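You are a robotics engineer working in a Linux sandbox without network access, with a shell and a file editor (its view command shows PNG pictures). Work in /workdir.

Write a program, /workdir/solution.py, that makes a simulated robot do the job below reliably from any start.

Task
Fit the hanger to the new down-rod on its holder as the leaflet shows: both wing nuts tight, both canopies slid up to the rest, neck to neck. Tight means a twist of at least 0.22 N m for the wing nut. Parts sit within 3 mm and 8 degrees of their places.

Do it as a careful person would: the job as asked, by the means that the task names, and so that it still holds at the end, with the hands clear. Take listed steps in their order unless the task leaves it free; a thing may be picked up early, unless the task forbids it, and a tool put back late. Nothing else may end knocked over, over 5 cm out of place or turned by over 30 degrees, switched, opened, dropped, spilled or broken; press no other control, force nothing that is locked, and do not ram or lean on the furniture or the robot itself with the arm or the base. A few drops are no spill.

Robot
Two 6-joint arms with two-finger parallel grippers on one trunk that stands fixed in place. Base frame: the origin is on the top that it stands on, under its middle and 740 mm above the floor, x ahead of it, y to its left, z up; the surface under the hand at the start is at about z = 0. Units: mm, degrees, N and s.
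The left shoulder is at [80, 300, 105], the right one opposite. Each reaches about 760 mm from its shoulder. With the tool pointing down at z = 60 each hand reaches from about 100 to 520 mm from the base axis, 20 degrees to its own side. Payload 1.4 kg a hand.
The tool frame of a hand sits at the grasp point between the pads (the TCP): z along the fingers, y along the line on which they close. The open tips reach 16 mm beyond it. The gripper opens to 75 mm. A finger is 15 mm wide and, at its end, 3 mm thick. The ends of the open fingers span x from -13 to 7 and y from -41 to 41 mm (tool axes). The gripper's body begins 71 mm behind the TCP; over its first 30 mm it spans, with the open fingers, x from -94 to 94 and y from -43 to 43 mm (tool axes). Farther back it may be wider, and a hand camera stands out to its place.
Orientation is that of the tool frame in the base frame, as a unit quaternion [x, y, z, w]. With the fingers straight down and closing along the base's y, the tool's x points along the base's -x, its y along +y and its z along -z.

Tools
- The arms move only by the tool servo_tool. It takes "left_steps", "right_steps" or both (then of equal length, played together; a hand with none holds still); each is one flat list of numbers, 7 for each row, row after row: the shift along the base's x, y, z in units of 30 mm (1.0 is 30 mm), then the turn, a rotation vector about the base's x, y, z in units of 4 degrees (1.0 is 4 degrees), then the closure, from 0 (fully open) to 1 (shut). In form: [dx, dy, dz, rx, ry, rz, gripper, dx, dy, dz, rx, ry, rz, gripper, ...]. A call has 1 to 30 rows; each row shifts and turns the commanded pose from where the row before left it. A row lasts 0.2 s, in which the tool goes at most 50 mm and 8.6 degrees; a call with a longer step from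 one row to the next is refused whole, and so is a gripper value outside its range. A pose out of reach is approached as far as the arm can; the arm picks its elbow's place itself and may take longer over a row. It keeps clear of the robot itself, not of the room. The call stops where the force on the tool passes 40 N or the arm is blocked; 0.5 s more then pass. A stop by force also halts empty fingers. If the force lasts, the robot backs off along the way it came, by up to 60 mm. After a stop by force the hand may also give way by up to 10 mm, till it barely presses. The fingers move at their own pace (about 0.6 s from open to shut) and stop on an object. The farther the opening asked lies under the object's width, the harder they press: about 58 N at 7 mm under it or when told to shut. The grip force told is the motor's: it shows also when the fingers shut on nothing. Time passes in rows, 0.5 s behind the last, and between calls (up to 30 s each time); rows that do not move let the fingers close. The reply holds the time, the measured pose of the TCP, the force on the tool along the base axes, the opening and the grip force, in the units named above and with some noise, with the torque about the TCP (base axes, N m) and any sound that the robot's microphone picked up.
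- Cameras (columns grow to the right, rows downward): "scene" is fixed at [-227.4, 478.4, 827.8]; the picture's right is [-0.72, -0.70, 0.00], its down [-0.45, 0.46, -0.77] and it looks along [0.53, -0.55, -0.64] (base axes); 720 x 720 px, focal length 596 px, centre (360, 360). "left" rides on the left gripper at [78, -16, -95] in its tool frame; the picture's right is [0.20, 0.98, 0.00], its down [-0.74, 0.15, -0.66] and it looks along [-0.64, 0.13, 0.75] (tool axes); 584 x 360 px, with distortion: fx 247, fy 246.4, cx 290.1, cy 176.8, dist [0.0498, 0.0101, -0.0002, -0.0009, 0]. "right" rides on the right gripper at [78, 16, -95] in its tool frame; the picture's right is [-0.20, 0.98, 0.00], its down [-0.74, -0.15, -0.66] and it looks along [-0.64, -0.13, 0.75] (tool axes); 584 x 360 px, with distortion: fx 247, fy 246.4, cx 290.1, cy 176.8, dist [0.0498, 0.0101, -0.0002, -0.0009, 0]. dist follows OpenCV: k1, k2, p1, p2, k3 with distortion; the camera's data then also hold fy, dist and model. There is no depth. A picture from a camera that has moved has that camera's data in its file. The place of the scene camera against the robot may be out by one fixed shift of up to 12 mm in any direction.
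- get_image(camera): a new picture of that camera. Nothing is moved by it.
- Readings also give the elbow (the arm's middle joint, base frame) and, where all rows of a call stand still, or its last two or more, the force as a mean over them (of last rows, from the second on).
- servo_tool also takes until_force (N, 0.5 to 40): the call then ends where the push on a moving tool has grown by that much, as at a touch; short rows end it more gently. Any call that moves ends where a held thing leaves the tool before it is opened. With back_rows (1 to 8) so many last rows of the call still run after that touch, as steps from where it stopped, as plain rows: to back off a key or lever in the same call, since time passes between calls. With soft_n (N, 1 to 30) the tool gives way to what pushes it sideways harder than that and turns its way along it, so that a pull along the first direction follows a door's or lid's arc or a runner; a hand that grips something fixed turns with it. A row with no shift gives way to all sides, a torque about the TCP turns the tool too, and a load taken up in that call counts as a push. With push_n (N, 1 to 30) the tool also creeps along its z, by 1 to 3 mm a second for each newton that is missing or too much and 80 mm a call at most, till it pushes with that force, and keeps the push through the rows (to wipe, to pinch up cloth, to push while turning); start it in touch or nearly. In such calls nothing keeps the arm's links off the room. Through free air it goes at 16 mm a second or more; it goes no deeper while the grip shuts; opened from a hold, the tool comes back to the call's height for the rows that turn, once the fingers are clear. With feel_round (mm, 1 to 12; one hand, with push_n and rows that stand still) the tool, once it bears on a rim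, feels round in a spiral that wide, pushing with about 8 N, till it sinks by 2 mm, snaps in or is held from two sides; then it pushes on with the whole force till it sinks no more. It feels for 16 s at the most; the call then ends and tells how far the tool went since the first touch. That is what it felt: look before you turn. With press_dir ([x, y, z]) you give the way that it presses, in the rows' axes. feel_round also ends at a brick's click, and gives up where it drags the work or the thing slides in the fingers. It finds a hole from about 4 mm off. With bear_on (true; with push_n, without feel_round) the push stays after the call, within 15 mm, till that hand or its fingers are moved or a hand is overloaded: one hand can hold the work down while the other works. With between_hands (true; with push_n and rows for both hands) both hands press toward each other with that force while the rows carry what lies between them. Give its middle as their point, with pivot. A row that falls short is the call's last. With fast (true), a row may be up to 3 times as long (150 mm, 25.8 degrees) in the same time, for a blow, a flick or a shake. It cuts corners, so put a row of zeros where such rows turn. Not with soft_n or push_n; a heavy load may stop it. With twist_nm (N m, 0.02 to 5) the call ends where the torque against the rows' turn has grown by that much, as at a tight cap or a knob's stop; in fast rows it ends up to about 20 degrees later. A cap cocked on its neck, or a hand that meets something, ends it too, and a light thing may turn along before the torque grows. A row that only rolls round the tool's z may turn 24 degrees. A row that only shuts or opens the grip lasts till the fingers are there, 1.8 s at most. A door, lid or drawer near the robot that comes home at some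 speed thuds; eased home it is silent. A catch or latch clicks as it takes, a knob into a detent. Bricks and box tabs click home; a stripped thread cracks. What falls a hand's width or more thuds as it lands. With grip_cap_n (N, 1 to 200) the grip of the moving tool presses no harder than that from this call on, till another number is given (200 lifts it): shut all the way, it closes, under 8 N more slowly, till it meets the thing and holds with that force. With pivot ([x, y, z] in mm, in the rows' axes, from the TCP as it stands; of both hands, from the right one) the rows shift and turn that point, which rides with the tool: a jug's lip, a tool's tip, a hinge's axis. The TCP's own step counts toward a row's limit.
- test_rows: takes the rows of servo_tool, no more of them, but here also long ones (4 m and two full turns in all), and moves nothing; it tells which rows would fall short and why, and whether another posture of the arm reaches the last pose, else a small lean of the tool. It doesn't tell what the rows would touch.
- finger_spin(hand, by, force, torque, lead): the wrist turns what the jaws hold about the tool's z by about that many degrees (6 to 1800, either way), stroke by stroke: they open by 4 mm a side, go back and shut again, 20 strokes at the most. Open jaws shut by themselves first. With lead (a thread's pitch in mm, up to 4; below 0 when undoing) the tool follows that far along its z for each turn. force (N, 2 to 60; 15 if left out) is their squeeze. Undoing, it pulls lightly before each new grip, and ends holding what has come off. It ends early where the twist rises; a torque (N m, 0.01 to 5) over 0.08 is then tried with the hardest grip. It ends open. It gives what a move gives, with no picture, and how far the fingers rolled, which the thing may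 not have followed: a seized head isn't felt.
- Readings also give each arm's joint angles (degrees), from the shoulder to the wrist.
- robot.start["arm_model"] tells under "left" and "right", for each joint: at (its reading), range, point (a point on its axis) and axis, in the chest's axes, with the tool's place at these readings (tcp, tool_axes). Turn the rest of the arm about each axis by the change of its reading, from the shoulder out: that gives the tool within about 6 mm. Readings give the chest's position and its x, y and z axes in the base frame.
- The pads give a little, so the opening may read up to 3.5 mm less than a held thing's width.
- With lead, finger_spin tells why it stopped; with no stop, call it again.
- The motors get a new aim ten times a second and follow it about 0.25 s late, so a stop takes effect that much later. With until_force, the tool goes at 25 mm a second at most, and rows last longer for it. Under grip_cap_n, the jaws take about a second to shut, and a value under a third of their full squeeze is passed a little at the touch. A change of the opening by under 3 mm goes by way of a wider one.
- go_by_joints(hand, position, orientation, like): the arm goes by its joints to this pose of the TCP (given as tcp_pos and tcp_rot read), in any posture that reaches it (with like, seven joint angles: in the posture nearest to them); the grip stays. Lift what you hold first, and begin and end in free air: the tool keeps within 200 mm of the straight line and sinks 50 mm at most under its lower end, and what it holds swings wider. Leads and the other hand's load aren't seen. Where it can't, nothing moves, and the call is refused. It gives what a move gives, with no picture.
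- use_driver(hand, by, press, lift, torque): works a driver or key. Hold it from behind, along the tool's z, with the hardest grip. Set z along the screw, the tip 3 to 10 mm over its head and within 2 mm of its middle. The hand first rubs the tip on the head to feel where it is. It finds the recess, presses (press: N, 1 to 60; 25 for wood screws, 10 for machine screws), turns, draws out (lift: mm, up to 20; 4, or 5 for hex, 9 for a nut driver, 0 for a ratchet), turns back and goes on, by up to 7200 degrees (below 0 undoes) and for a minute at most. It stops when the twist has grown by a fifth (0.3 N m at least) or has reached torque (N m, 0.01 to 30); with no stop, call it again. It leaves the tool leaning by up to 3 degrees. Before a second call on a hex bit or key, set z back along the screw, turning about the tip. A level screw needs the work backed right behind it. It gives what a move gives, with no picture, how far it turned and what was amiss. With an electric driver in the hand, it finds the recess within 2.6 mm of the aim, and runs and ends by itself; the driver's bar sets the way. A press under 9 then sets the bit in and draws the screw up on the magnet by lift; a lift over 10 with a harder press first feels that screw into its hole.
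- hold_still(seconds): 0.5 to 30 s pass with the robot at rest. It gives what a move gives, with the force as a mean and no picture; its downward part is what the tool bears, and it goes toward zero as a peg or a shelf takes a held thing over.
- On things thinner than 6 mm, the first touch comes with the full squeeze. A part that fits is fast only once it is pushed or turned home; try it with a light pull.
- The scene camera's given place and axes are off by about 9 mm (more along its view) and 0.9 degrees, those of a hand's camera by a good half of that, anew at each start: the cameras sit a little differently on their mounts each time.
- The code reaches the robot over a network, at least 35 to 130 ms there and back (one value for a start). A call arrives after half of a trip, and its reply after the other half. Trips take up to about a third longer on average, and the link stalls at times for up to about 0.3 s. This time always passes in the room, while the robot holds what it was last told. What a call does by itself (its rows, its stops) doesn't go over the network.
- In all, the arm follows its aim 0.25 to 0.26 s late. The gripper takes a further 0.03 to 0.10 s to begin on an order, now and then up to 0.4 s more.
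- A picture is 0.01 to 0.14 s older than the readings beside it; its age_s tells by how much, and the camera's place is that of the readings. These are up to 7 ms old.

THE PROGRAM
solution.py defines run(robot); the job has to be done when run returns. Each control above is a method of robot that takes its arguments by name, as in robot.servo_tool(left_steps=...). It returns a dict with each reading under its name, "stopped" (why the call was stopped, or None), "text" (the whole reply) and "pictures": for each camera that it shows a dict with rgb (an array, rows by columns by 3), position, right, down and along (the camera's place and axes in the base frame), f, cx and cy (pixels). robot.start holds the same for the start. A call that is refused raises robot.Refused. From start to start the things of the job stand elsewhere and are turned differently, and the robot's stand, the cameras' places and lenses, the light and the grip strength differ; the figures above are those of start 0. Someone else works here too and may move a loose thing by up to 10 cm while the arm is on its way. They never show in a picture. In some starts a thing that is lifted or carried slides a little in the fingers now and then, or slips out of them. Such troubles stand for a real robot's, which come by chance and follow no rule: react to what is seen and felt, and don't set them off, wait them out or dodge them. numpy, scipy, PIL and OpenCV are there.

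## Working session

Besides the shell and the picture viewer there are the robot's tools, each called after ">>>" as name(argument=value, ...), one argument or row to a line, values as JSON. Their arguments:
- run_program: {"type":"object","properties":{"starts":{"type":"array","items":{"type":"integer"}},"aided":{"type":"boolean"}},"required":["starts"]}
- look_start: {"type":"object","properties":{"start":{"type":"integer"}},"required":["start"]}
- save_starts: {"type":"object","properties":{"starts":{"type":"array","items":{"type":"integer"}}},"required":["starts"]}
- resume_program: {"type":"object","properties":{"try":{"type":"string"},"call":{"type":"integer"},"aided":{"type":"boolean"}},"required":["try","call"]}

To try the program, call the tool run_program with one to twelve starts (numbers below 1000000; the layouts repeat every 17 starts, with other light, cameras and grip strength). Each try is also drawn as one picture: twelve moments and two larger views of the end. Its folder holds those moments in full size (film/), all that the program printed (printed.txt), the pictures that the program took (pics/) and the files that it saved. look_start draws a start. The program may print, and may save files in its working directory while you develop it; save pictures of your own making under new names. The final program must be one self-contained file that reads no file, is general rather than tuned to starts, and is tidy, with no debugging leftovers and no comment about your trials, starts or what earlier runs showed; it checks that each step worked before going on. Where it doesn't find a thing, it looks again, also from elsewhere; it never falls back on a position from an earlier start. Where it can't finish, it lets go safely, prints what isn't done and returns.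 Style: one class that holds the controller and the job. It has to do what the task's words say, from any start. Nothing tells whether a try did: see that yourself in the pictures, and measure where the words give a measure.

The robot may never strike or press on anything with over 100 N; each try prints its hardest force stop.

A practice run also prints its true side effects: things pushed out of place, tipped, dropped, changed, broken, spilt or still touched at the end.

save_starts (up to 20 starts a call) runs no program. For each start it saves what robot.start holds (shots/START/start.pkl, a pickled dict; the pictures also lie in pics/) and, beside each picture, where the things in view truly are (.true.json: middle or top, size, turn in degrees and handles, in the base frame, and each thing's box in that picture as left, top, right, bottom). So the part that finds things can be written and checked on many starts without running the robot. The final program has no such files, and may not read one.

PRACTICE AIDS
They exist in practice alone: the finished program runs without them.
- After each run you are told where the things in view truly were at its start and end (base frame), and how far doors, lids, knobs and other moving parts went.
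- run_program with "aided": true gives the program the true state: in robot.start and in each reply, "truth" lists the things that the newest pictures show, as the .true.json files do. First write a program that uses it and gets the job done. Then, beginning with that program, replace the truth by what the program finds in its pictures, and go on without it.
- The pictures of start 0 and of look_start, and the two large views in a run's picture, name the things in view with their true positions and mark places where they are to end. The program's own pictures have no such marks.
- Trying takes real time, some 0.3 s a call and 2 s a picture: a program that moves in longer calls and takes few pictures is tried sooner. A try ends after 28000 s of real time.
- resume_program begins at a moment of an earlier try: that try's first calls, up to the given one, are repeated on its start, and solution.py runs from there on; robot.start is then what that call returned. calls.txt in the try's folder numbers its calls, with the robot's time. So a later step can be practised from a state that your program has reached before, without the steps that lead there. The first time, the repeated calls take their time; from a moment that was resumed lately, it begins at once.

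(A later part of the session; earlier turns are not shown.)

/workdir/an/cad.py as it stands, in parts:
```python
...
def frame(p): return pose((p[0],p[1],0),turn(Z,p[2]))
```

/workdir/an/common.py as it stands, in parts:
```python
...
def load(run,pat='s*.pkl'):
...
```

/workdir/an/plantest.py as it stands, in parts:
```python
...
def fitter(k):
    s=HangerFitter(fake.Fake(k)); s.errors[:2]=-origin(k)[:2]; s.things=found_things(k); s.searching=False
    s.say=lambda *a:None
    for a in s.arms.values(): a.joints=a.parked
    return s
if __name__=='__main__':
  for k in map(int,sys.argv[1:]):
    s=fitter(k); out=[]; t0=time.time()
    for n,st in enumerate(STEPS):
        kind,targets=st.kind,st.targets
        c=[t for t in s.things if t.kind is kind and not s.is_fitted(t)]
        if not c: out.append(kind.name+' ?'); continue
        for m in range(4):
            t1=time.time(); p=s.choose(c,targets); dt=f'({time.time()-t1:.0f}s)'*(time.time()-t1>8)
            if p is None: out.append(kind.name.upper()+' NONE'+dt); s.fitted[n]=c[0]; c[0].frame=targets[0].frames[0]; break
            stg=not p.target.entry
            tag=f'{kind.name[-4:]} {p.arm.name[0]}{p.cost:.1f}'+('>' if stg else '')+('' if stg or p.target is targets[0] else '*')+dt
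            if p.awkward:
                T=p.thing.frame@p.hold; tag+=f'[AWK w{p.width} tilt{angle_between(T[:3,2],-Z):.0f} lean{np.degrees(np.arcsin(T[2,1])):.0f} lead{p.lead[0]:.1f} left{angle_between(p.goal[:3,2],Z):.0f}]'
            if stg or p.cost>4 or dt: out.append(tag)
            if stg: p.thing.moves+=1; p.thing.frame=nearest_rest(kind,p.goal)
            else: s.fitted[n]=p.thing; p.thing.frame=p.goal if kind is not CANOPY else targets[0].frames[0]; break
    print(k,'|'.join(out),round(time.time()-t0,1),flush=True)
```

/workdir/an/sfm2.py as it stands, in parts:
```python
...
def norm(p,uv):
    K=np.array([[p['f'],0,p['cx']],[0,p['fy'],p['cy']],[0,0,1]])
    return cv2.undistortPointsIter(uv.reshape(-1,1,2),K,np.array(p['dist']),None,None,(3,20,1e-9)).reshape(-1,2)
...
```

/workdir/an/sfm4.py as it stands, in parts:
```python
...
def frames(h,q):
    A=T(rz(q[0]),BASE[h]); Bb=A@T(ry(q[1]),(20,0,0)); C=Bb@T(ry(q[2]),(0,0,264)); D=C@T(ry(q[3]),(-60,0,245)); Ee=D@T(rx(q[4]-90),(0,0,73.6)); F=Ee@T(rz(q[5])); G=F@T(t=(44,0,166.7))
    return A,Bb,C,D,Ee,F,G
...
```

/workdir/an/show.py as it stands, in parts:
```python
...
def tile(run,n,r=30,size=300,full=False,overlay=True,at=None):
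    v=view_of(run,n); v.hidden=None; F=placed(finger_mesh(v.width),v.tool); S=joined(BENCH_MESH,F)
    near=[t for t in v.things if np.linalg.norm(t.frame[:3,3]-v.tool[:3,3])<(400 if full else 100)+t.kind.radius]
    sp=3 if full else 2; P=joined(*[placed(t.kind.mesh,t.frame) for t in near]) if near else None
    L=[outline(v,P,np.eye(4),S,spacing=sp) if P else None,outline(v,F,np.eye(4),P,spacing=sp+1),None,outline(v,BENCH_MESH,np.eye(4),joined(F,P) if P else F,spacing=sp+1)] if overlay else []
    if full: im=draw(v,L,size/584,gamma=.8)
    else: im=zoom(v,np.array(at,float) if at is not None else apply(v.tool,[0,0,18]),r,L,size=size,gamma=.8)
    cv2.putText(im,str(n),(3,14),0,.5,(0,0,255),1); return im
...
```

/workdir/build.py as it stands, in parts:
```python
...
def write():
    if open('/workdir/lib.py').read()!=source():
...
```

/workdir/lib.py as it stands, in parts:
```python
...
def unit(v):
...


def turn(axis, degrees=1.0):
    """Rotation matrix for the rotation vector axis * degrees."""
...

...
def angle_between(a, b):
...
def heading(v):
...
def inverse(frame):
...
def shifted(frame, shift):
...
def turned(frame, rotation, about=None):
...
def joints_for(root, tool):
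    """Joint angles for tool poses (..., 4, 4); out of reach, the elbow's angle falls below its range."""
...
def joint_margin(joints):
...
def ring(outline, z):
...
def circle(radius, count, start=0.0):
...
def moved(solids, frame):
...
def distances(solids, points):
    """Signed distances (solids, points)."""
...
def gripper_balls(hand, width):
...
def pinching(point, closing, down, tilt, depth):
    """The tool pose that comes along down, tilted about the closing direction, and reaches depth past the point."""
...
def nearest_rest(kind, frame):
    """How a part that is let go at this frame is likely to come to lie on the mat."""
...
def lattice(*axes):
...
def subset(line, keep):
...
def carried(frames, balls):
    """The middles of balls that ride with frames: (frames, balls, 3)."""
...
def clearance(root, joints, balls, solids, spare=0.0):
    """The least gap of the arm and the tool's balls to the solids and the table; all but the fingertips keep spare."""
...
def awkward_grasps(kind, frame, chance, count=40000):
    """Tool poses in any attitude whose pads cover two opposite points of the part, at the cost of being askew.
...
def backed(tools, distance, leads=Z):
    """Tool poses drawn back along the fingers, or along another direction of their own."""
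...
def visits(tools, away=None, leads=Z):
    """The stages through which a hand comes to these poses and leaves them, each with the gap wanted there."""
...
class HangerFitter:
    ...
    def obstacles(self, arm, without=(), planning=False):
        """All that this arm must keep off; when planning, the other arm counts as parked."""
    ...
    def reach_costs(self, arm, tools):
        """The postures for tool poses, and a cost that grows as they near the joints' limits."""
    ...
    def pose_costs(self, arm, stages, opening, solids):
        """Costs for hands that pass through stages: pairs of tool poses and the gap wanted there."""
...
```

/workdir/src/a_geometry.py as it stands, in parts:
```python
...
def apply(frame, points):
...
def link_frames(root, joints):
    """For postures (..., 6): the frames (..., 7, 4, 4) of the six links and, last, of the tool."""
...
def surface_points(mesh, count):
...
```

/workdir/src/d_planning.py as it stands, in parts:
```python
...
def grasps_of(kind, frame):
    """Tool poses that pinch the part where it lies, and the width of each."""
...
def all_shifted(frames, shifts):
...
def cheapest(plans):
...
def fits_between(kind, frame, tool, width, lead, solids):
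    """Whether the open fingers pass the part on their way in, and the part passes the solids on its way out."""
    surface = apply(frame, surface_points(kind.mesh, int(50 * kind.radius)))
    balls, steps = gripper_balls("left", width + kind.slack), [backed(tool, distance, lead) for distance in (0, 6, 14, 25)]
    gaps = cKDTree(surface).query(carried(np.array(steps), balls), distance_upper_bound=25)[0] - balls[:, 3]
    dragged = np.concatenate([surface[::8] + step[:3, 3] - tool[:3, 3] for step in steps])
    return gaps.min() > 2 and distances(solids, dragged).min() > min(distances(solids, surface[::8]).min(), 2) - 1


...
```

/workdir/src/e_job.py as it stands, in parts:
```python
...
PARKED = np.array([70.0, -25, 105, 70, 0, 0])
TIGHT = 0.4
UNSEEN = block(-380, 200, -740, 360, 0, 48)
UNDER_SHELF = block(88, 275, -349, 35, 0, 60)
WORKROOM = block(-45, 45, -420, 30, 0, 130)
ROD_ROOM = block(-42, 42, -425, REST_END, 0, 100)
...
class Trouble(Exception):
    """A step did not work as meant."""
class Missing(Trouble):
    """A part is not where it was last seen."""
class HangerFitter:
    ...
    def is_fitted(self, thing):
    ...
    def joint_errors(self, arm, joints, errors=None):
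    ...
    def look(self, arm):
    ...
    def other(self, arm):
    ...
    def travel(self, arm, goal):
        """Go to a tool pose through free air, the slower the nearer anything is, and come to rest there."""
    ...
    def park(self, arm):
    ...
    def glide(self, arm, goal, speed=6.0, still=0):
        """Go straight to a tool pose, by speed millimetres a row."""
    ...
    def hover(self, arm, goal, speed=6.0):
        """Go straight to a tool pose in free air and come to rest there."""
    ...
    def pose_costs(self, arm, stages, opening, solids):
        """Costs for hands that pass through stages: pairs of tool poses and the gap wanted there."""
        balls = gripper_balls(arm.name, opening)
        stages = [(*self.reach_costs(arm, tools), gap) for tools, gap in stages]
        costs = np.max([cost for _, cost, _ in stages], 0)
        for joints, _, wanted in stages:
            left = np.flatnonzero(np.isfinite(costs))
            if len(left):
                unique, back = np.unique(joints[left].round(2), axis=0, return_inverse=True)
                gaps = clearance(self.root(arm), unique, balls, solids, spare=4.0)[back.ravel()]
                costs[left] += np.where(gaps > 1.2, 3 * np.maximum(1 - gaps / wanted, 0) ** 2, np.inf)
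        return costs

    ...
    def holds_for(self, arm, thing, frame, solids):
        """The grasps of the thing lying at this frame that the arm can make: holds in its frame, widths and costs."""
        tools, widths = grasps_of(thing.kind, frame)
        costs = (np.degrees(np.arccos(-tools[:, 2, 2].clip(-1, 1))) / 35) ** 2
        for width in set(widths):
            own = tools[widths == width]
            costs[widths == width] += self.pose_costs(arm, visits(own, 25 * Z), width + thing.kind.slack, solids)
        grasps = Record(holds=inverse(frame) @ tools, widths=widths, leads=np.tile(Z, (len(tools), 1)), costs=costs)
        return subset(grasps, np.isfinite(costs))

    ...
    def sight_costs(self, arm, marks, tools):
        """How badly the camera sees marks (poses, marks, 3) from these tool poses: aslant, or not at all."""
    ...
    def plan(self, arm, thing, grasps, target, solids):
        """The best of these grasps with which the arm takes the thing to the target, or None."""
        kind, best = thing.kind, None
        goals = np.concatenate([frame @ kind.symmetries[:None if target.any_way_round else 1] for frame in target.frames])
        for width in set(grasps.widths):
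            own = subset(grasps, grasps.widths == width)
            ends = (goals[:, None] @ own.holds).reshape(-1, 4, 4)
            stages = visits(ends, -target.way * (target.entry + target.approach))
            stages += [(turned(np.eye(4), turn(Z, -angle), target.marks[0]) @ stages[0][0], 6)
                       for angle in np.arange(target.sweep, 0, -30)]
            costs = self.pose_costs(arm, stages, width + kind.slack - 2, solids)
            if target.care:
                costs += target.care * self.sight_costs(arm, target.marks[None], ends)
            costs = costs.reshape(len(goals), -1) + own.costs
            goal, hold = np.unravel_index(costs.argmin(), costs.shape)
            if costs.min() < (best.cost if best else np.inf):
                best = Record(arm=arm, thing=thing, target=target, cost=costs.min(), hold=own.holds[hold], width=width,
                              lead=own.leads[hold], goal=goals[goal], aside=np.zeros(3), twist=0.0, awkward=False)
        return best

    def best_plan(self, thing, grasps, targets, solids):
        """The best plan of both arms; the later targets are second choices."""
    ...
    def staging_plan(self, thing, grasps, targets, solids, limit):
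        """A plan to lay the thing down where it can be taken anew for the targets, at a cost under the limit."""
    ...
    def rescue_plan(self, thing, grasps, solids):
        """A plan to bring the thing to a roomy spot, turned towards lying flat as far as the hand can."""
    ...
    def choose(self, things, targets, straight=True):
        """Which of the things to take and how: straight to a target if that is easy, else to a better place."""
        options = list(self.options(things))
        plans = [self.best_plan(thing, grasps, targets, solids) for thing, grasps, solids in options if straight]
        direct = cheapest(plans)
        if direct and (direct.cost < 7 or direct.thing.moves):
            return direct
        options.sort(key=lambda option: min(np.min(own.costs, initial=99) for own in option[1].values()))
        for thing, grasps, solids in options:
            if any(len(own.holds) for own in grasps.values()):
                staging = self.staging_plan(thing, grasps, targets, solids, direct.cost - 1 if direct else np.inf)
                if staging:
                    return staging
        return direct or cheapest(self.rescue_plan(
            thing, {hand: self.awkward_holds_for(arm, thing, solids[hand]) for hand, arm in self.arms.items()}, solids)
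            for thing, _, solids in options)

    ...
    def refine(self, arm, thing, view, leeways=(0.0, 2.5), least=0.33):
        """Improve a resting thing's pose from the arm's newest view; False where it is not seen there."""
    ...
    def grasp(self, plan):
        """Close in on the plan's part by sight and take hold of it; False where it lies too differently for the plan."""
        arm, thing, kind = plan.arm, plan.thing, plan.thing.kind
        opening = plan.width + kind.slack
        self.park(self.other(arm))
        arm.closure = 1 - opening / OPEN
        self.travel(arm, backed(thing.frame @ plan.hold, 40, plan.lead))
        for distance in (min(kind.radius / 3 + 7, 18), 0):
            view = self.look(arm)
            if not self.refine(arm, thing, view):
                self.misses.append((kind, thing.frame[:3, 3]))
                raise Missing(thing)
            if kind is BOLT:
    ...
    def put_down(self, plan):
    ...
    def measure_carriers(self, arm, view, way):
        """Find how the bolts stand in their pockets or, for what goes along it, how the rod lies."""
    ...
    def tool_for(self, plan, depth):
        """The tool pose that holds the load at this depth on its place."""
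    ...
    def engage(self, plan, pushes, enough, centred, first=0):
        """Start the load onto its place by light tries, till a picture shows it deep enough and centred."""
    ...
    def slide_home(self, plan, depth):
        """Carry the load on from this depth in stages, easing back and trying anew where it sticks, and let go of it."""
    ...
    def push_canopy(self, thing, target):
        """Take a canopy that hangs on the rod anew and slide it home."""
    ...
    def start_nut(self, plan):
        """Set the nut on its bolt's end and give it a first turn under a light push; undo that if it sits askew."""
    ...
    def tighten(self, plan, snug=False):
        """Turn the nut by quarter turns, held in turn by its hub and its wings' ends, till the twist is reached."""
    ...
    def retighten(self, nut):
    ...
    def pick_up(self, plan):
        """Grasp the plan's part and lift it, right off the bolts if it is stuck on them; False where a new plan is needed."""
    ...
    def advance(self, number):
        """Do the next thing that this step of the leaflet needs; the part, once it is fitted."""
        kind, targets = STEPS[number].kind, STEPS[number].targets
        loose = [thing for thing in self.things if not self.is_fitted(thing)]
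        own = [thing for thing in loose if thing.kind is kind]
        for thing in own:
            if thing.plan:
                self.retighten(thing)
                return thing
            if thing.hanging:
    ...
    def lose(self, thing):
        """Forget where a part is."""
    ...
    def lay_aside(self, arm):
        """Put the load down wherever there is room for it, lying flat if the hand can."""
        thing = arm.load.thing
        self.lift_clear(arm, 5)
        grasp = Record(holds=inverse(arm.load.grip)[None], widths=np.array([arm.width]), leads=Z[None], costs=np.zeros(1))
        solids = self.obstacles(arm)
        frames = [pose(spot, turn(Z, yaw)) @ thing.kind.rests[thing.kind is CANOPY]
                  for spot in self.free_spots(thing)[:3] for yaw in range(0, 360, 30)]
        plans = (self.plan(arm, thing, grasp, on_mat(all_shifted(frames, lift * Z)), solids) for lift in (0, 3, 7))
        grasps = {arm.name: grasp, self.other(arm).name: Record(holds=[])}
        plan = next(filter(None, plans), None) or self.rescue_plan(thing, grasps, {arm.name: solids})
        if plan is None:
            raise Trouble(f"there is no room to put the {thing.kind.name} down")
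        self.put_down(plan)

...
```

```bash
cd /workdir/an; sed -n 1,235p ../src/a_geometry.py | grep -n "JOINT_\|ROOTS\|def \|CHAIN\|LINK" ; cat > t42.py <<'E'
from plantest import *
def blockers(s,arm,tool,balls,solids):
    root=s.root(arm); j,c=s.reach_costs(arm,tool[None]); fr=link_frames(root,j)
    P=np.r_[apply(tool,balls[:,:3]),np.concatenate([carried(fr[:,l],b)[0] for l,b in LINK_BALLS])]; R=np.r_[balls[:,3],np.concatenate([b[:,3] for l,b in LINK_BALLS])]
    d=distances(solids,P)-R; m=np.unravel_index(d.argmin(),d.shape); tb=(P[:,2]-R)
    return f'c{c[0]:.1f} sol{m[0]} at {solids[m[0],:3]} ball{m[1]}/{len(balls)} {balls[min(m[1],len(balls)-1)]} d{d.min():.1f} table {tb.min():.1f} ball {balls[min(tb.argmin(),len(balls)-1)]} j {j[0].round()}'
k,p=15,(175,109,8)
s=fitter(k); t=min(s.things,key=lambda t:np.linalg.norm(t.frame[:3,3]-p)); kind=t.kind
for arm in s.arms.values():
    solids=s.obstacles(arm,[t],True)
    g=awkward_grasps(kind,t.frame,s.chance,200000)
    costs=g.costs+s.reach_costs(arm,g.tools)[1]
    costs[carried(g.tools,gripper_balls(arm.name,30)[::7])[...,2].min(1)<-2]=np.inf
    g=subset(g,np.isfinite(costs)); gaps=[]
    for st,_ in visits(g.tools,leads=g.leads):
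        j,c=s.reach_costs(arm,st); gaps.append(np.where(np.isfinite(c),clearance(s.root(arm),j,gripper_balls(arm.name,49),solids,4),-50))
    gaps=np.array(gaps).T; o=np.argsort(-gaps.min(1))
    for i in o[:3]:
        print(arm.name,gaps[i],g.costs[i].round(1),g.tools[i][:3,2],g.tools[i][:3,1],g.widths[i]); st=visits(g.tools[i:i+1],leads=g.leads[i:i+1])[gaps[i].argmin()][0][0]
        print('    ',blockers(s,arm,st,gripper_balls(arm.name,49),solids))
print([(t.kind.name,t.frame[:3,3].round()) for t in s.things])
k,p=9,(119,-501,26)
s=fitter(k); t=min(s.things,key=lambda t:np.linalg.norm(t.frame[:3,3]-p)); kind=t.kind; arm=s.arms['right']
solids=s.obstacles(arm,[t],True); g=awkward_grasps(kind,t.frame,s.chance)
costs=g.costs+s.reach_costs(arm,g.tools)[1]; g=subset(g,np.isfinite(costs))
for w in set(g.widths):
    own=g.widths==w; g.costs[own]+=s.pose_costs(arm,visits(g.tools[own],leads=g.leads[own]),w+kind.slack,solids)
g=subset(g,np.argsort(g.costs)[:np.isfinite(g.costs).sum()])
surface=apply(t.frame,surface_points(kind.mesh,int(50*kind.radius)))
print('now',distances(solids,surface).min())
for tool,w,lead,c in list(zip(g.tools,g.widths,g.leads,g.costs))[:25]:
    balls,steps=gripper_balls('left',w+kind.slack),[backed(tool,d,lead) for d in (0,6,14,25)]
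    gaps=cKDTree(surface).query(carried(np.array(steps),balls),distance_upper_bound=25)[0]-balls[:,3]
    print(c.round(1),w,lead,gaps.min(1),[distances(solids,surface+st[:3,3]-tool[:3,3]).min().round(1) for st in steps],tool[:3,3])
E
python t42.py
```

```text
22:def unit(v):
27:def turn(axis, degrees=1.0):
32:def turn_of(matrix):
37:def turn_onto(a, b):
46:def angle_between(a, b):
50:def wrap(angle, period=360.0):
54:def heading(v):
58:def pose(position=(0, 0, 0), rotation=None):
66:def inverse(frame):
70:def apply(frame, points):
74:def shifted(frame, shift):
78:def turned(frame, rotation, about=None):
83:def nudged(frame, step):
88:def difference(target, frame):
98:ROOTS = {"left": pose((60, 300, 105)), "right": pose((60, -300, 105))}
99:JOINT_AXES = np.array([Z, Y, Y, Y, X, Z])
100:JOINT_SPINS = np.cross(np.eye(3), JOINT_AXES[:, None])
101:JOINT_STEPS = np.array([[0, 0, 0], [20, 0, 0], [0, 0, 264], [-60, 0, 245], [0, 0, 73.6], [0, 0, 0]], float)
103:JOINT_LOW = np.array([-148.0, -88.0, 30.0, -88.0, -88.0, -118.0])
104:JOINT_HIGH = np.array([148.0, 118.0, 175.0, 88.0, 88.0, 118.0])
105:LINK_MASSES = ((1, 1.4, (0, 0, 130)), (2, 1.0, (-55, 0, 125)), (3, 0.45, (-20, 0, 60)),
110:def link_frames(root, joints):
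114:    links[..., :3, :3] += np.sin(angles) * JOINT_SPINS + (1 - np.cos(angles)) * (JOINT_SPINS @ JOINT_SPINS)
115:    links[..., :3, 3] = JOINT_STEPS
122:def tool_at(root, joints):
126:def joints_for(root, tool):
138:    link = JOINT_STEPS[4, 2]
139:    reach = np.hypot(wrist[..., 0], wrist[..., 1]) - JOINT_STEPS[1, 0] - link * np.sin(pitch)
141:    upper, fore = JOINT_STEPS[2, 2], np.linalg.norm(JOINT_STEPS[3])
145:    elbow = bend + np.arctan2(-JOINT_STEPS[3, 0], JOINT_STEPS[3, 2])
149:def joint_margin(joints):
150:    return np.minimum(joints - JOINT_LOW, JOINT_HIGH - joints).min(-1)
153:def gravity_torques(joints, masses=LINK_MASSES):
155:    axes = np.einsum("...ijk,ik->...ij", frames[..., :6, :3, :3], JOINT_AXES)
170:def loft(rings, material):
186:def joined(*meshes):
190:def placed(mesh, frame):
196:def ring(outline, z):
200:def circle(radius, count, start=0.0):
205:def lathe(profile, material, count=24, start=0.0):
210:def tube(outer, inner, low, high, material, count=24):
215:def prism(bottom, top, material):
225:def box(x0, x1, y0, y1, z0, z1, material=WOOD):
230:def surface_points(mesh, count):
left [-2.14 -3.19  9.12  3.87] 2.1 [ 0.63 -0.27 -0.73] [ 0.22  0.96 -0.17] 40.0
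     c0.0 sol31 at [ 236.5 -435.   162. ] ball272/288 [-84.  36. -78.  16.] d0.8 table 7.3 ball [ 5.1 27.3 16.   0. ] j [-25.  57.  53.  28.  -1. -16.]
left [-3.4  -3.73  8.61  4.19] 0.3 [ 0.63 -0.23 -0.74] [ 0.22  0.97 -0.11] 40.0
     c0.0 sol31 at [ 236.5 -435.   162. ] ball272/288 [-84.  36. -78.  16.] d0.3 table 7.5 ball [ 5.1 27.3 16.   0. ] j [-26.  58.  48.  32.  -4. -14.]
left [-3.34 -3.92 -0.62 -1.47] 1.5 [ 0.64 -0.36 -0.68] [ 0.4   0.91 -0.1 ] 40.0
     c0.0 sol31 at [ 236.5 -435.   162. ] ball272/288 [-84.  36. -78.  16.] d0.1 table 10.9 ball [ 5.1 27.3 16.   0. ] j [-24.  53.  61.  19.   4.  -5.]
right [-14.17 -11.04  -6.51 -10.39] 1.0 [ 0.78 -0.03 -0.63] [ 0.03  1.   -0.01] 40.0
     c2.2 sol1 at [ 39.5  123.1    5.75] ball287/288 [  85.   18. -103.   20.] d-10.2 table 1.3 ball [  85.   18. -103.   20.] j [35. 68. 35. 33. 28. 25.]
right [-15.68 -11.89  -9.46 -11.04] 1.4 [ 0.77 -0.03 -0.64] [0.07 1.   0.04] 40.0
     c2.1 sol1 at [ 39.5  123.1    5.75] ball287/288 [  85.   18. -103.   20.] d-11.7 table -1.2 ball [  85.   18. -103.   20.] j [35. 68. 35. 34. 28. 29.]
right [-16.98  -8.75  -2.99  -4.96] 1.9 [ 0.81 -0.11 -0.58] [0.15 0.99 0.04] 40.0
     c1.2 sol7 at [-52.4 161.1   4. ] ball287/288 [  85.   18. -103.   20.] d-13.0 table -5.0 ball [  85.   18. -103.   20.] j [36. 67. 37. 31. 34. 32.]
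[('rod', array([-220., -409.,   10.])), ('canopy', array([ -35., -533.,   26.])), ('canopy', array([ -18., -302.,   26.])), ('strap', array([-198.,  -77.,    1.])), ('strap', array([-109.,  -43.,    8.])), ('reel', array([175., 109.,   8.])), ('washer', array([-47., 124.,   9.])), ('washer', array([-65., 170.,   9.])), ('bolt', array([-307.,   42.,   21.])), ('bolt', array([127., 194.,  21.])), ('wing nut', array([101., 145.,   8.])), ('wing nut', array([100., 143.,   9.])), ('bush', array([ 49., 107.,  17.]))]
now 13.575043
1.6 3.0 [0. 0. 1.] [0.52 0.12 0.43 1.15] [np.float32(13.6), np.float32(9.9), np.float32(5.1), np.float32(-1.6)] [ 143.68 -523.44   58.57]
1.6 3.0 [0. 0. 1.] [0.91 0.37 0.63 1.24] [np.float32(13.6), np.float32(10.1), np.float32(5.4), np.float32(-1.1)] [ 132.2  -519.08   67.87]
1.7 3.0 [0.34 0.   0.94] [-0.32  0.81  0.44  1.35] [np.float32(13.6), np.float32(11.2), np.float32(8.0), np.float32(3.6)] [ 136.61 -523.31   61.23]
1.7 3.0 [0. 0. 1.] [0.18 0.46 0.91 0.59] [np.float32(13.6), np.float32(10.1), np.float32(5.5), np.float32(-0.9)] [ 147.85 -524.84   55.14]
1.8 3.0 [0.34 0.   0.94] [-0.12  0.69  0.46  1.84] [np.float32(13.6), np.float32(11.7), np.float32(9.2), np.float32(5.7)] [ 138.2  -523.01   62.17]
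1.8 3.0 [-0.34  0.    0.94] [-0.09  0.89  1.39  0.59] [np.float32(13.6), np.float32(9.0), np.float32(2.9), np.float32(-5.4)] [ 131.09 -521.12   64.68]
1.8 3.0 [0. 0. 1.] [0.21 1.39 1.06 0.66] [np.float32(13.6), np.float32(9.9), np.float32(5.0), np.float32(-1.7)] [ 140.82 -524.32   61.31]
1.9 3.0 [0. 0. 1.] [0.32 0.03 0.95 0.37] [np.float32(13.6), np.float32(10.0), np.float32(5.2), np.float32(-1.3)] [ 144.54 -525.29   53.87]
1.9 3.0 [0. 0. 1.] [-0.23  0.29  0.67  0.6 ] [np.float32(13.6), np.float32(9.4), np.float32(3.9), np.float32(-3.8)] [ 138.87 -525.87   56.83]
2.0 3.0 [0.64 0.   0.77] [0.22 0.4  0.45 3.9 ] [np.float32(13.6), np.float32(12.8), np.float32(11.7), np.float32(10.3)] [ 142.96 -525.31   54.71]
2.1 3.0 [0. 0. 1.] [0.04 0.6  0.86 0.6 ] [np.float32(13.6), np.float32(12.2), np.float32(10.4), np.float32(7.9)] [ 106.02 -467.24   55.35]
2.2 3.0 [0.34 0.   0.94] [-0.54  0.46  0.22  0.52] [np.float32(13.6), np.float32(13.1), np.float32(12.4), np.float32(11.4)] [ 106.53 -466.79   55.62]
2.2 3.0 [0. 0. 1.] [-0.01  0.02  0.63  0.42] [np.float32(13.6), np.float32(12.3), np.float32(10.7), np.float32(8.4)] [ 105.88 -468.8    55.11]
2.3 3.0 [0.34 0.   0.94] [0.63 1.55 1.82 5.43] [np.float32(13.6), np.float32(12.2), np.float32(10.4), np.float32(8.0)] [ 136.06 -519.93   66.58]
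2.3 3.0 [0.64 0.   0.77] [0.35 0.63 1.49 7.99] [np.float32(13.6), np.float32(13.7), np.float32(13.8), np.float32(14.0)] [ 140.62 -524.96   60.29]
2.3 3.0 [0. 0. 1.] [0.06 0.5  0.28 0.43] [np.float32(13.6), np.float32(9.3), np.float32(3.6), np.float32(-4.3)] [ 143.46 -523.52   58.51]
2.3 3.0 [0. 0. 1.] [1.15 0.68 0.19 0.32] [np.float32(13.6), np.float32(9.5), np.float32(4.1), np.float32(-3.4)] [ 139.48 -524.39   60.88]
2.3 3.0 [0. 0. 1.] [0.34 0.73 0.66 0.87] [np.float32(13.6), np.float32(10.1), np.float32(5.4), np.float32(-1.0)] [ 145.73 -525.9    57.13]
2.4 3.0 [0. 0. 1.] [-0.19  0.67  0.53  0.88] [np.float32(13.6), np.float32(10.0), np.float32(5.3), np.float32(-1.3)] [ 140.99 -521.91   58.87]
2.5 3.0 [0.34 0.   0.94] [-0.47  0.12  0.12  1.39] [np.float32(13.6), np.float32(11.1), np.float32(7.8), np.float32(3.2)] [ 149.07 -523.72   52.54]
2.5 3.0 [0. 0. 1.] [1.11 0.66 1.13 0.93] [np.float32(13.6), np.float32(9.6), np.float32(4.4), np.float32(-2.8)] [ 133.15 -521.86   64.61]
2.5 3.0 [0.34 0.   0.94] [ 0.34 -0.02  0.37  0.56] [np.float32(13.6), np.float32(11.5), np.float32(8.7), np.float32(4.9)] [ 133.65 -525.44   61.28]
2.6 3.0 [0.34 0.   0.94] [0.57 1.16 1.03 3.9 ] [np.float32(13.6), np.float32(11.4), np.float32(8.5), np.float32(4.4)] [ 143.08 -523.49   59.28]
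2.6 3.0 [0. 0. 1.] [ 0.09 -0.21  0.86  0.29] [np.float32(13.6), np.float32(12.3), np.float32(10.6), np.float32(8.2)] [ 105.52 -469.32   57.94]
2.6 3.0 [0.34 0.   0.94] [0.41 0.87 1.79 5.57] [np.float32(13.6), np.float32(12.1), np.float32(10.1), np.float32(7.4)] [ 130.93 -517.28   70.26]
```

```bash
cd /workdir; python setm.py <<'E'
def fits_between(kind, frame, tool, opening, lead, solids):
    """Whether the open fingers pass the part on their way in, and the part passes the solids on its way out."""
    surface = apply(frame, kind.surface)
    steps = np.array([backed(tool, distance, lead) for distance in (0, 6, 14, 25)])
    return (gaps_to_surface(surface, steps, gripper_balls("left", opening)).min() > 2
            and slides_freely(surface, steps[:, :3, 3] - tool[:3, 3], solids))


def gaps_to_surface(surface, tools, balls):
    gaps = cKDTree(surface).query(carried(tools, balls), distance_upper_bound=25)[0] - balls[:, 3]
    return gaps.min(1)


def slides_freely(surface, shifts, solids):
    """Whether a part, shifted so, comes no nearer to the solids than it is, or than a hair."""
    dragged = np.concatenate([surface[::8] + shift for shift in shifts])
    return distances(solids, dragged).min() > min(distances(solids, surface[::8]).min(), 2) - 1


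def shoving_poses(kind, frame, way, opening):
    """Tool poses just behind the part from which both fingertips push it along the level way."""
    surface, balls, tools = apply(frame, kind.surface), gripper_balls("left", opening)[:2 * len(FINGER_BALLS)], []
    for side, tilt, height in lattice((-1, 1), (-30, -15, 0, 15, 30, 45), (3, 6)):
        tool = pinching(frame[:3, 3] * [1, 1, 0] + height * Z, side * np.cross(Z, way), -Z, tilt, 0)
        line = all_shifted([tool] * 40, -2.0 * np.arange(40)[:, None] * way)
        near = np.flatnonzero(gaps_to_surface(surface, line, balls) < 4)
        if height < surface[:, 2].max() - 4 and 0 < len(near) and near[-1] < 39:
            tools.append(line[near[-1] + 1])
    return np.reshape(tools, (-1, 4, 4))
    def pose_costs(self, arm, stages, opening, solids, spare=4.0):
        """Costs for hands that pass through stages: pairs of tool poses and the gap wanted there."""
        balls = gripper_balls(arm.name, opening)
        stages = [(*self.reach_costs(arm, tools), gap) for tools, gap in stages]
        costs = np.max([cost for _, cost, _ in stages], 0)
        for joints, _, wanted in stages:
            left = np.flatnonzero(np.isfinite(costs))
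            if len(left):
                unique, back = np.unique(joints[left].round(2), axis=0, return_inverse=True)
                gaps = clearance(self.root(arm), unique, balls, solids, spare)[back.ravel()]
                costs[left] += np.where(gaps > 1.2, 3 * np.maximum(1 - gaps / wanted, 0) ** 2, np.inf)
        return costs

    def can_reach(self, arm, tool, opening, thing, give):
        """Whether the hand could still stand at this pose around the thing, if need be higher or nearer by give."""
        nearer = unit((self.root(arm) - tool)[:3, 3] * [1, 1, 0])
        joints = joints_for(self.root(arm), all_shifted([tool] * 3, give * np.array([Z, 0 * Z, 0.7 * nearer])))
        gaps = clearance(self.root(arm), joints, gripper_balls(arm.name, opening), self.obstacles(arm, [thing]))
        return ((gaps > 0.5) & (joint_margin(joints - self.joint_errors(arm, arm.joints)) > 1)).any()

    def holds_for(self, arm, thing, frame, solids):
        """The grasps of the thing lying at this frame that the arm can make: holds in its frame, widths and costs."""
        tools, widths = grasps_of(thing.kind, frame)
        costs, openings = (np.degrees(np.arccos(-tools[:, 2, 2].clip(-1, 1))) / 35) ** 2, widths + thing.kind.slack
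        for opening in set(openings):
            own = openings == opening
            costs[own] += self.pose_costs(arm, visits(tools[own], 25 * Z), opening, solids)
        grasps = Record(holds=inverse(frame) @ tools, widths=widths, openings=openings, leads=np.tile(Z, (len(tools), 1)),
                        costs=costs)
        return subset(grasps, np.isfinite(costs))

    def awkward_holds_for(self, arm, thing, solids, wider, spare):
        """The same for the best few grasps in any attitude, with a wider opening and so much to spare around the hand."""
        kind, grasps = thing.kind, awkward_grasps(thing.kind, thing.frame, self.chance, 40000 if spare > 0 else 150000)
        costs = grasps.costs + self.reach_costs(arm, grasps.tools)[1]
        grasps, costs = subset(grasps, np.isfinite(costs)), costs[np.isfinite(costs)]
        costs[carried(grasps.tools, gripper_balls(arm.name, 30)[::7])[..., 2].min(1) < -2] = np.inf
        grasps = subset(grasps, np.argsort(costs)[:min(np.isfinite(costs).sum(), 2500)])
        grasps.openings = grasps.widths + kind.slack + wider
        for opening in set(grasps.openings):
            own = grasps.openings == opening
            grasps.costs[own] += self.pose_costs(arm, visits(grasps.tools[own], leads=grasps.leads[own]), opening, solids, spare)
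        best = np.argsort(grasps.costs)[:min(np.isfinite(grasps.costs).sum(), 150)]
        best = (k for k in best if fits_between(kind, thing.frame, grasps.tools[k], grasps.openings[k], grasps.leads[k], solids))
        grasps.holds = inverse(thing.frame) @ grasps.tools
        return subset(grasps, np.fromiter(islice(best, 16), int))

    def plan(self, arm, thing, grasps, target, solids):
        """The best of these grasps with which the arm takes the thing to the target, or None."""
        kind, best = thing.kind, None
        goals = np.concatenate([frame @ kind.symmetries[:None if target.any_way_round else 1] for frame in target.frames])
        for width in set(grasps.widths):
            own = subset(grasps, grasps.widths == width)
            ends = (goals[:, None] @ own.holds).reshape(-1, 4, 4)
            stages = visits(ends, -target.way * (target.entry + target.approach))
            stages += [(turned(np.eye(4), turn(Z, -angle), target.marks[0]) @ stages[0][0], 6)
                       for angle in np.arange(target.sweep, 0, -30)]
            costs = self.pose_costs(arm, stages, width + kind.slack - 2, solids)
            if target.care:
                costs += target.care * self.sight_costs(arm, target.marks[None], ends)
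            costs = costs.reshape(len(goals), -1) + own.costs
            goal, hold = np.unravel_index(costs.argmin(), costs.shape)
            if costs.min() < (best.cost if best else np.inf):
                best = Record(arm=arm, thing=thing, target=target, cost=costs.min(), hold=own.holds[hold], width=width,
                              opening=own.openings[hold], lead=own.leads[hold], goal=goals[goal], aside=np.zeros(3),
                              twist=0.0, awkward=False)
        return best

    def shove_plan(self, thing, solids):
        """A plan to push the thing a short way over the mat, to where it lies flat and can be grasped."""
        kind, plans, opening = thing.kind, [], min(0.7 * thing.kind.radius, 32)
        for way in ring(circle(1, 12), 0) @ turn(Z, heading(thing.frame[:3, 0])).T:
            goal = nearest_rest(kind, shifted(thing.frame, SHOVE * way))
            if slides_freely(apply(thing.frame, kind.surface), np.linspace(0, SHOVE + 5, 6)[:, None] * way, solids["left"]):
                cost = min(np.min(self.holds_for(arm, thing, goal, solids[hand]).costs, initial=np.inf)
                           for hand, arm in self.arms.items())
                tools = shoving_poses(kind, thing.frame, way, opening) if np.isfinite(cost) else []
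                for hand, arm in self.arms.items() if len(tools) else ():
                    stages = [(all_shifted(tools, along * way + up * Z), gap)
                              for along, up, gap in ((0, 0, 3), (SHOVE / 2, 0, 3), (SHOVE, 0, 3), (0, 35, 15), (SHOVE, 35, 15))]
                    costs = self.pose_costs(arm, stages, opening, solids[hand]) + 6 * (1 + tools[:, 2, 2]) + cost
                    plans.append(Record(arm=arm, thing=thing, cost=costs.min() - 4 * way @ thing.frame[:3, 2] * thing.frame[2, 2],
                                        hold=inverse(thing.frame) @ tools[costs.argmin()], opening=opening, way=way,
                                        target=None))
        return cheapest(plan for plan in plans if np.isfinite(plan.cost))

    def options(self, things):
        for thing in things:
            solids = {hand: self.obstacles(arm, [thing], planning=True) for hand, arm in self.arms.items()}
            yield thing, {hand: self.holds_for(arm, thing, thing.frame, solids[hand]) for hand, arm in self.arms.items()}, solids

    def choose(self, things, targets, straight=True):
        """Which of the things to take and how: straight to a target if that is easy, else to a better place."""
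        options = list(self.options(things))
        plans = [self.best_plan(thing, grasps, targets, solids) for thing, grasps, solids in options if straight]
        direct = cheapest(plans)
        if direct and (direct.cost < 7 or direct.thing.moves):
            return direct
        options.sort(key=lambda option: min(np.min(own.costs, initial=99) for own in option[1].values()))
        for thing, grasps, solids in options:
            if any(len(own.holds) for own in grasps.values()):
                staging = self.staging_plan(thing, grasps, targets, solids, direct.cost - 1 if direct else np.inf)
                if staging:
                    return staging
        return direct or next(filter(None, self.last_resorts(options)), None)

    def last_resorts(self, options):
        """Plans for things that no plain grasp reaches, from the surest on."""
        for wider, spare in ((0, 4), (10, 4), (0, -1), (10, -1)):
            for thing, _, solids in options:
                grasps = {hand: self.awkward_holds_for(arm, thing, solids[hand], wider, spare) for hand, arm in self.arms.items()}
                yield any(len(own.holds) for own in grasps.values()) and self.rescue_plan(thing, grasps, solids)
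                if wider and spare > 0:
                    yield self.shove_plan(thing, solids)
    def move(self, plan):
        """Carry out a plan that only takes a part to a better place."""
        if plan.target is None:
            self.shove(plan)
        elif self.pick_up(plan):
            self.put_down(plan)

    def shove(self, plan):
        arm, thing = plan.arm, plan.thing
        self.say("PLAN shove", thing.kind.name, arm.name, plan.cost, plan.way)  #dev
        self.park(self.other(arm))
        arm.closure = 1 - plan.opening / OPEN
        self.travel(arm, shifted(thing.frame @ plan.hold, 35 * Z))
        height = (thing.frame @ plan.hold)[2, 3]
        for above in (12, 0):
            if not self.refine(arm, thing, self.look(arm)):
                self.misses.append((thing.kind, thing.frame[:3, 3]))
                raise Missing(thing)
            tool = thing.frame @ plan.hold
            tool[2, 3] = height
            self.hover(arm, shifted(tool, above * Z), speed=4)
        for shift in (SHOVE * plan.way, (SHOVE - 6) * plan.way, (SHOVE - 6) * plan.way + 40 * Z):
            self.glide(arm, shifted(tool, shift), speed=3 + shift[2] / 8, still=1)
        thing.frame = shifted(thing.frame, SHOVE * plan.way)
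        self.lose(thing)

    def is_in_the_way(self, thing, kind):
        """Whether a loose part must be moved before a part of this kind is fitted: for room, or to stay within reach."""
        place = thing.frame[None, :3, 3]
        if thing.kind is CANOPY and (kind is ROD or kind is CANOPY and not self.fitted[-2]):
            return distances(ROD_ROOM, place).min() < 42
        rod = moved(ROD.solids, STEPS[4].targets[0].frames[0])
        return kind is ROD and thing.kind is not ROD and distances(rod, place).min() < 90 and not any(
            (self.holds_for(arm, thing, thing.frame, np.r_[self.obstacles(arm, [thing], planning=True), rod]).costs < 6).any()
            for arm in self.arms.values())

    def advance(self, number):
        """Do the next thing that this step of the leaflet needs; the part, once it is fitted."""
        kind, targets = STEPS[number].kind, STEPS[number].targets
        loose = [thing for thing in self.things if not self.is_fitted(thing)]
        own = [thing for thing in loose if thing.kind is kind]
        for thing in own:
            if thing.plan:
                self.retighten(thing)
                return thing
            if thing.hanging:
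                if (targets[0].frames[0] - thing.frame)[1, 3] < 1.9 + 0.2 * thing.pushes:
                    return thing
                return self.push_canopy(thing, targets[0])
        in_the_way = next((thing for thing in loose if self.is_in_the_way(thing, kind)), None)
        if in_the_way:
            plan = self.choose([in_the_way], next(step.targets for step in STEPS if step.kind is in_the_way.kind), False)
        else:
            plan = self.choose(own, targets)
        if plan is None:
            raise Trouble(f"no way was found to take the {(in_the_way.kind if in_the_way else kind).name}")
        if plan.target is None or not plan.target.entry:
            return self.move(plan)
        if not self.pick_up(plan):
            return None
        if kind is NUT:
            self.start_nut(plan)
            self.tighten(plan)
            return plan.thing
        try:
            self.engage(plan, (2.5, 5.5), 3.3, 3.2)
            view = self.slide_home(plan, 5.5)
        except Trouble:
            if plan.arm.load and kind is CANOPY:
                self.glide(plan.arm, self.tool_for(plan, -plan.target.approach), speed=4)
            raise
        if kind is not CANOPY and plan.thing.frame[2, 3] < plan.goal[2, 3] + 2.5:
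            self.fitted[number] = plan.thing
            self.measure_carriers(plan.arm, view, -Z)
            return plan.thing
#del move_aside
E
python - <<'E'
import re
f='/workdir/src/e_job.py'; s=open(f).read()
s=s.replace("TIGHT = 0.4\n","TIGHT = 0.4\nSHOVE = 32.0\n")
s=s.replace("""        arm, thing, kind = plan.arm, plan.thing, plan.thing.kind
        opening = plan.width + kind.slack
""","""        arm, thing, kind, opening = plan.arm, plan.thing, plan.thing.kind, plan.opening
""")
s=s.replace("""        grasp = Record(holds=inverse(arm.load.grip)[None], widths=np.array([arm.width]), leads=Z[None], costs=np.zeros(1))
""","""        grasp = Record(holds=inverse(arm.load.grip)[None], widths=np.array([arm.width]), openings=np.zeros(1), leads=Z[None],
                       costs=np.zeros(1))
""")
open(f,'w').write(s)
E
grep -n "def move\b\|def shove\|def is_in_the_way\|def last_resorts\|def advance\|def choose\|def options\|def pick_up\|def lift_clear\|def plan(" src/e_job.py; grep -n "^def " src/d_planning.py; grep -n "def subset" -A6 src/*.py; cat setm.py
```

```text
new gaps_to_surface
new slides_freely
new shoving_poses
new shove_plan
new last_resorts
new move
new shove
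new is_in_the_way
438:    def plan(self, arm, thing, grasps, target, solids):
459:    def shove_plan(self, thing, solids):
538:    def options(self, things):
543:    def choose(self, things, targets, straight=True):
558:    def last_resorts(self, options):
567:    def move(self, plan):
574:    def shove(self, plan):
593:    def is_in_the_way(self, thing, kind):
1141:    def pick_up(self, plan):
1155:    def lift_clear(self, arm, least):
1161:    def advance(self, number):
8:def carried(frames, balls):
13:def gaps_to(solids, points, radii, beyond=60.0):
26:def clearance(root, joints, balls, solids, spare=0.0):
40:def arm_solids(frames):
45:def through(postures, step=2.5):
54:def way_out(root, joints, balls, solids):
62:def free_path(root, start, goal, balls, solids, wanted, offsets):
92:def between(start, end, count):
103:def grasps_of(kind, frame):
119:def awkward_grasps(kind, frame, chance, count=40000):
143:def all_shifted(frames, shifts):
149:def backed(tools, distance, leads=Z):
154:def visits(tools, away=None, leads=Z):
161:def cheapest(plans):
165:def fits_between(kind, frame, tool, opening, lead, solids):
173:def gaps_to_surface(surface, tools, balls):
178:def slides_freely(surface, shifts, solids):
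184:def shoving_poses(kind, frame, way, opening):
196:def is_pinched(kind, grip, width):
src/c_vision.py:210:def subset(line, keep):
src/c_vision.py-211-    return Record(**{name: values[keep] for name, values in vars(line).items()})
src/c_vision.py-212-
src/c_vision.py-213-
src/c_vision.py-214-# --------------------------------------------------------------------------
src/c_vision.py-215-# Fitting poses. A spread is a matrix (6, n) that takes n unit errors to a step of the pose.
src/c_vision.py-216-# --------------------------------------------------------------------------
"""Replace defs in src/*.py by those on stdin (same name); new ones go after the one before; '#del name', '#after name'."""
import sys,re,glob,ast
def spans(path):
    s=open(path).read(); out={}
    for n in ast.parse(s).body:
        for m in ([n] if isinstance(n,ast.FunctionDef) else n.body if isinstance(n,ast.ClassDef) else []):
            if isinstance(m,ast.FunctionDef): out[(m.name,m is not n)]=(min([m.lineno]+[d.lineno for d in m.decorator_list])-1,m.end_lineno)
    return s.split('\n'),out
def find(name,meth):
    for p in sorted(glob.glob('/workdir/src/*.py')):
        L,S=spans(p)
        for k in ([(name,meth)] if meth is not None else [(name,True),(name,False)]):
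            if k in S: return p,L,S[k],k[1]
text=sys.stdin.read(); blocks=[]; 
for line in text.split('\n'):
    start=re.match(r'(    )?(def |@)|#del |#after ',line)
    if start and not (blocks and blocks[-1][-1].strip().startswith('@')) and not (start.group(1) and blocks and blocks[-1][0].startswith('def ') and not line.startswith('    def __') and 'self' not in line and '@' not in line): blocks.append([line])
    elif blocks: blocks[-1].append(line)
prev=None
for b in blocks:
    while not b[-1].strip(): b.pop()
    if b[0].startswith('#after'): prev=(b[0].split()[1],None); continue
    if b[0].startswith('#del'):
        for name in b[0].split()[1:]:
            p,L,(i,j),m=find(name,None); open(p,'w').write('\n'.join(L[:i]+L[j+(1 if m else 2):]))
        continue
    name=re.search(r'def (\w+)','\n'.join(b)).group(1); meth=b[0].startswith(' '); f=find(name,meth)
    if f: p,L,(i,j),_=f; L[i:j]=b
    else: p,L,(i,j),_=find(*prev); L[j:j]=['']*(1 if meth else 2)+b; print('new',name)
    open(p,'w').write('\n'.join(L)); prev=(name,meth)
```

```bash
cd /workdir/an; python - <<'E'
s=open('plantest.py').read()
i=s.index("if __name__")
s=s[:i]+'''if __name__=='__main__':
  for k in map(int,sys.argv[1:]):
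    s=fitter(k); out=[]; t0=time.time()
    for n,st in enumerate(STEPS):
        kind,targets=st.kind,st.targets
        c=[t for t in s.things if t.kind is kind and not s.is_fitted(t)]
        if not c: out.append(kind.name+' ?'); continue
        for m in range(6):
            t1=time.time(); w=next((t for t in s.things if not s.is_fitted(t) and s.is_in_the_way(t,kind)),None)
            p=s.choose([w],next(x.targets for x in STEPS if x.kind is w.kind),False) if w else s.choose(c,targets)
            dt=f'({time.time()-t1:.0f}s)'*(time.time()-t1>8)
            if p is None: out.append((w.kind if w else kind).name.upper()+' NONE'+dt); s.fitted[n]=c[0]; c[0].frame=targets[0].frames[0]; break
            if p.target is None:
                T=p.thing.frame@p.hold; out.append(f'SHOVE {p.arm.name[0]}{p.cost:.1f} way{p.way} z{T[:3,2]} at{T[:3,3]}'+dt); p.thing.frame=nearest_rest(p.thing.kind,shifted(p.thing.frame,SHOVE*p.way)); continue
            stg=not p.target.entry
            tag=('WAY ' if w else '')+f'{p.thing.kind.name[-4:]} {p.arm.name[0]}{p.cost:.1f}'+('>' if stg else '')+('' if stg or p.target is targets[0] else '*')+dt
            if p.awkward:
                T=p.thing.frame@p.hold; tag+=f'[AWK w{p.width}/{p.opening} tilt{angle_between(T[:3,2],-Z):.0f} lean{np.degrees(np.arcsin(T[2,1])):.0f} lead{p.lead[0]:.1f} left{angle_between(p.goal[:3,2],Z):.0f}]'
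            if stg or p.cost>4 or dt: out.append(tag)
            if stg: p.thing.moves+=1; p.thing.frame=nearest_rest(p.thing.kind,p.goal)
            else: s.fitted[n]=p.thing; p.thing.frame=p.goal if kind is not CANOPY else targets[0].frames[0]; break
    print(k,'|'.join(out),round(time.time()-t0,1),flush=True)
'''
open('plantest.py','w').write(s)
E
(python plantest.py 2 5 6 > /workdir/tmp/p1.txt 2>&1 &  python plantest.py 15 9 > /workdir/tmp/p2.txt 2>&1; wait); cat /workdir/tmp/p1.txt /workdir/tmp/p2.txt
```

```text
2 bolt r5.3|WAY nopy r0.4>|STRAP NONE| nut r15.6>(55s)[AWK w38.6/47.6 tilt14 lean-0 lead0.3 left70]| nut l4.3>(55s)[AWK w38.6/47.6 tilt27 lean-0 lead0.0 left20]| nut r4.4*|nopy r1.3>|nopy r5.3 135.3
5 WAY nopy r1.2>|WAY reel l0.6>|nopy l5.8 21.1
6 WAY nopy r1.1>|WAY  nut l1.2>[AWK w3.6/12.6 tilt32 lean7 lead0.0 left0]|rod r4.1|nopy l3.1> 23.0
15 bolt l5.4|WAY nopy r0.4>|reel l1.0>[AWK w40.0/49.0 tilt44 lean-2 lead0.3 left0]|SHOVE r-1.6 way[ 0.93 -0.36  0.  ] z[-0.  0. -1.] at[-148.92  -28.16   22.  ]| nut l4.5>(11s)| nut l3.6>(11s)|nopy r1.4> 49.1
9  nut l0.1>[AWK w38.6/47.6 tilt27 lean-5 lead0.0 left0]|nopy r2.5>|nopy r4.8>[AWK w3.0/25.0 tilt35 lean-15 lead0.3 left56] 19.4
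```

```bash
cd /workdir/an; cat > t43.py <<'E'
from plantest import *
s=fitter(2); print([(t.kind.name,t.frame[:3,3].round(),t.frame[:3,2].round(2)) for t in s.things])
t=min(s.things,key=lambda t:np.linalg.norm(t.frame[:3,3]-(-157,-154,10))); kind=t.kind; thing=t
solids={h:s.obstacles(a,[t],True) for h,a in s.arms.items()}
for way in ring(circle(1,12),0)@turn(Z,heading(thing.frame[:3,0])).T:
    goal=nearest_rest(kind,shifted(thing.frame,SHOVE*way)); S=apply(thing.frame,kind.surface)
    print(way,slides_freely(S,np.linspace(0,SHOVE+5,6)[:,None]*way,solids['left']),[distances(solids['left'],S+d*way).min().round(1) for d in (0,7,15,22,30,37)],[np.min(s.holds_for(a,t,goal,solids[h]).costs,initial=np.inf).round(1) for h,a in s.arms.items()],len(shoving_poses(kind,t.frame,way,32)))
E
python t43.py
```

```text
[('rod', array([-106., -465.,   10.]), array([-0., -0.,  1.])), ('canopy', array([ 142., -536.,   26.]), array([-0.,  0.,  1.])), ('canopy', array([ -51., -286.,   26.]), array([ 0., -0.,  1.])), ('strap', array([-151.,  -12.,   13.]), array([-0.01,  0.  ,  1.  ])), ('strap', array([-157., -154.,   10.]), array([-0.64, -0.  ,  0.77])), ('reel', array([-55., -49.,   9.]), array([ 0., -0.,  1.])), ('washer', array([-57., 205.,   9.]), array([ 0., -0.,  1.])), ('washer', array([-127.,  135.,   13.]), array([0.24, 0.31, 0.92])), ('bolt', array([ -3., 269.,  21.]), array([-0., -0.,  1.])), ('bolt', array([ -73., -203.,   21.]), array([-0., -0.,  1.])), ('wing nut', array([-36.,  66.,   6.]), array([ 0.51, -0.66, -0.55])), ('wing nut', array([-252.,  -10.,    9.]), array([ 0., -0.,  1.])), ('bush', array([20., 41.,  9.]), array([-0., -0.,  1.]))]
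[-0.  1.  0.] True [np.float32(0.4), np.float32(0.4), np.float32(0.4), np.float32(0.4), np.float32(0.5), np.float32(0.5)] [np.float64(inf), np.float64(inf)] 0
[-0.5   0.87  0.  ] True [np.float32(0.4), np.float32(2.6), np.float32(5.2), np.float32(7.5), np.float32(11.0), np.float32(14.4)] [np.float64(0.7), np.float64(0.0)] 22
[-0.87  0.5   0.  ] True [np.float32(0.4), np.float32(4.3), np.float32(9.2), np.float32(14.8), np.float32(21.5), np.float32(27.4)] [np.float64(0.7), np.float64(0.0)] 22
[-1. -0.  0.] True [np.float32(0.4), np.float32(4.8), np.float32(11.0), np.float32(17.6), np.float32(25.4), np.float32(32.3)] [np.float64(0.7), np.float64(0.0)] 24
[-0.87 -0.5   0.  ] True [np.float32(0.4), np.float32(4.3), np.float32(9.2), np.float32(14.9), np.float32(21.5), np.float32(27.4)] [np.float64(1.1), np.float64(0.0)] 22
[-0.5  -0.87  0.  ] True [np.float32(0.4), np.float32(2.6), np.float32(5.2), np.float32(7.6), np.float32(11.0), np.float32(14.3)] [np.float64(2.3), np.float64(0.0)] 22
[ 0. -1.  0.] True [np.float32(0.4), np.float32(0.4), np.float32(0.4), np.float32(0.5), np.float32(0.4), np.float32(0.5)] [np.float64(inf), np.float64(inf)] 0
[ 0.5  -0.87  0.  ] False [np.float32(0.4), np.float32(-1.3), np.float32(-2.7), np.float32(-3.8), np.float32(-4.0), np.float32(-4.0)] [np.float64(inf), np.float64(0.0)] 22
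[ 0.87 -0.5   0.  ] False [np.float32(0.4), np.float32(-2.4), np.float32(-3.9), np.float32(-3.9), np.float32(-4.0), np.float32(-4.0)] [np.float64(2.4), np.float64(0.0)] 24
[1. 0. 0.] False [np.float32(0.4), np.float32(-2.9), np.float32(-4.0), np.float32(-4.0), np.float32(-4.0), np.float32(-3.8)] [np.float64(inf), np.float64(inf)] 24
[0.87 0.5  0.  ] False [np.float32(0.4), np.float32(-2.5), np.float32(-3.9), np.float32(-4.0), np.float32(-4.0), np.float32(-4.0)] [np.float64(1.8), np.float64(0.0)] 24
[0.5  0.87 0.  ] False [np.float32(0.4), np.float32(-1.2), np.float32(-3.0), np.float32(-3.7), np.float32(-3.9), np.float32(-3.8)] [np.float64(0.7), np.float64(0.0)] 22
```

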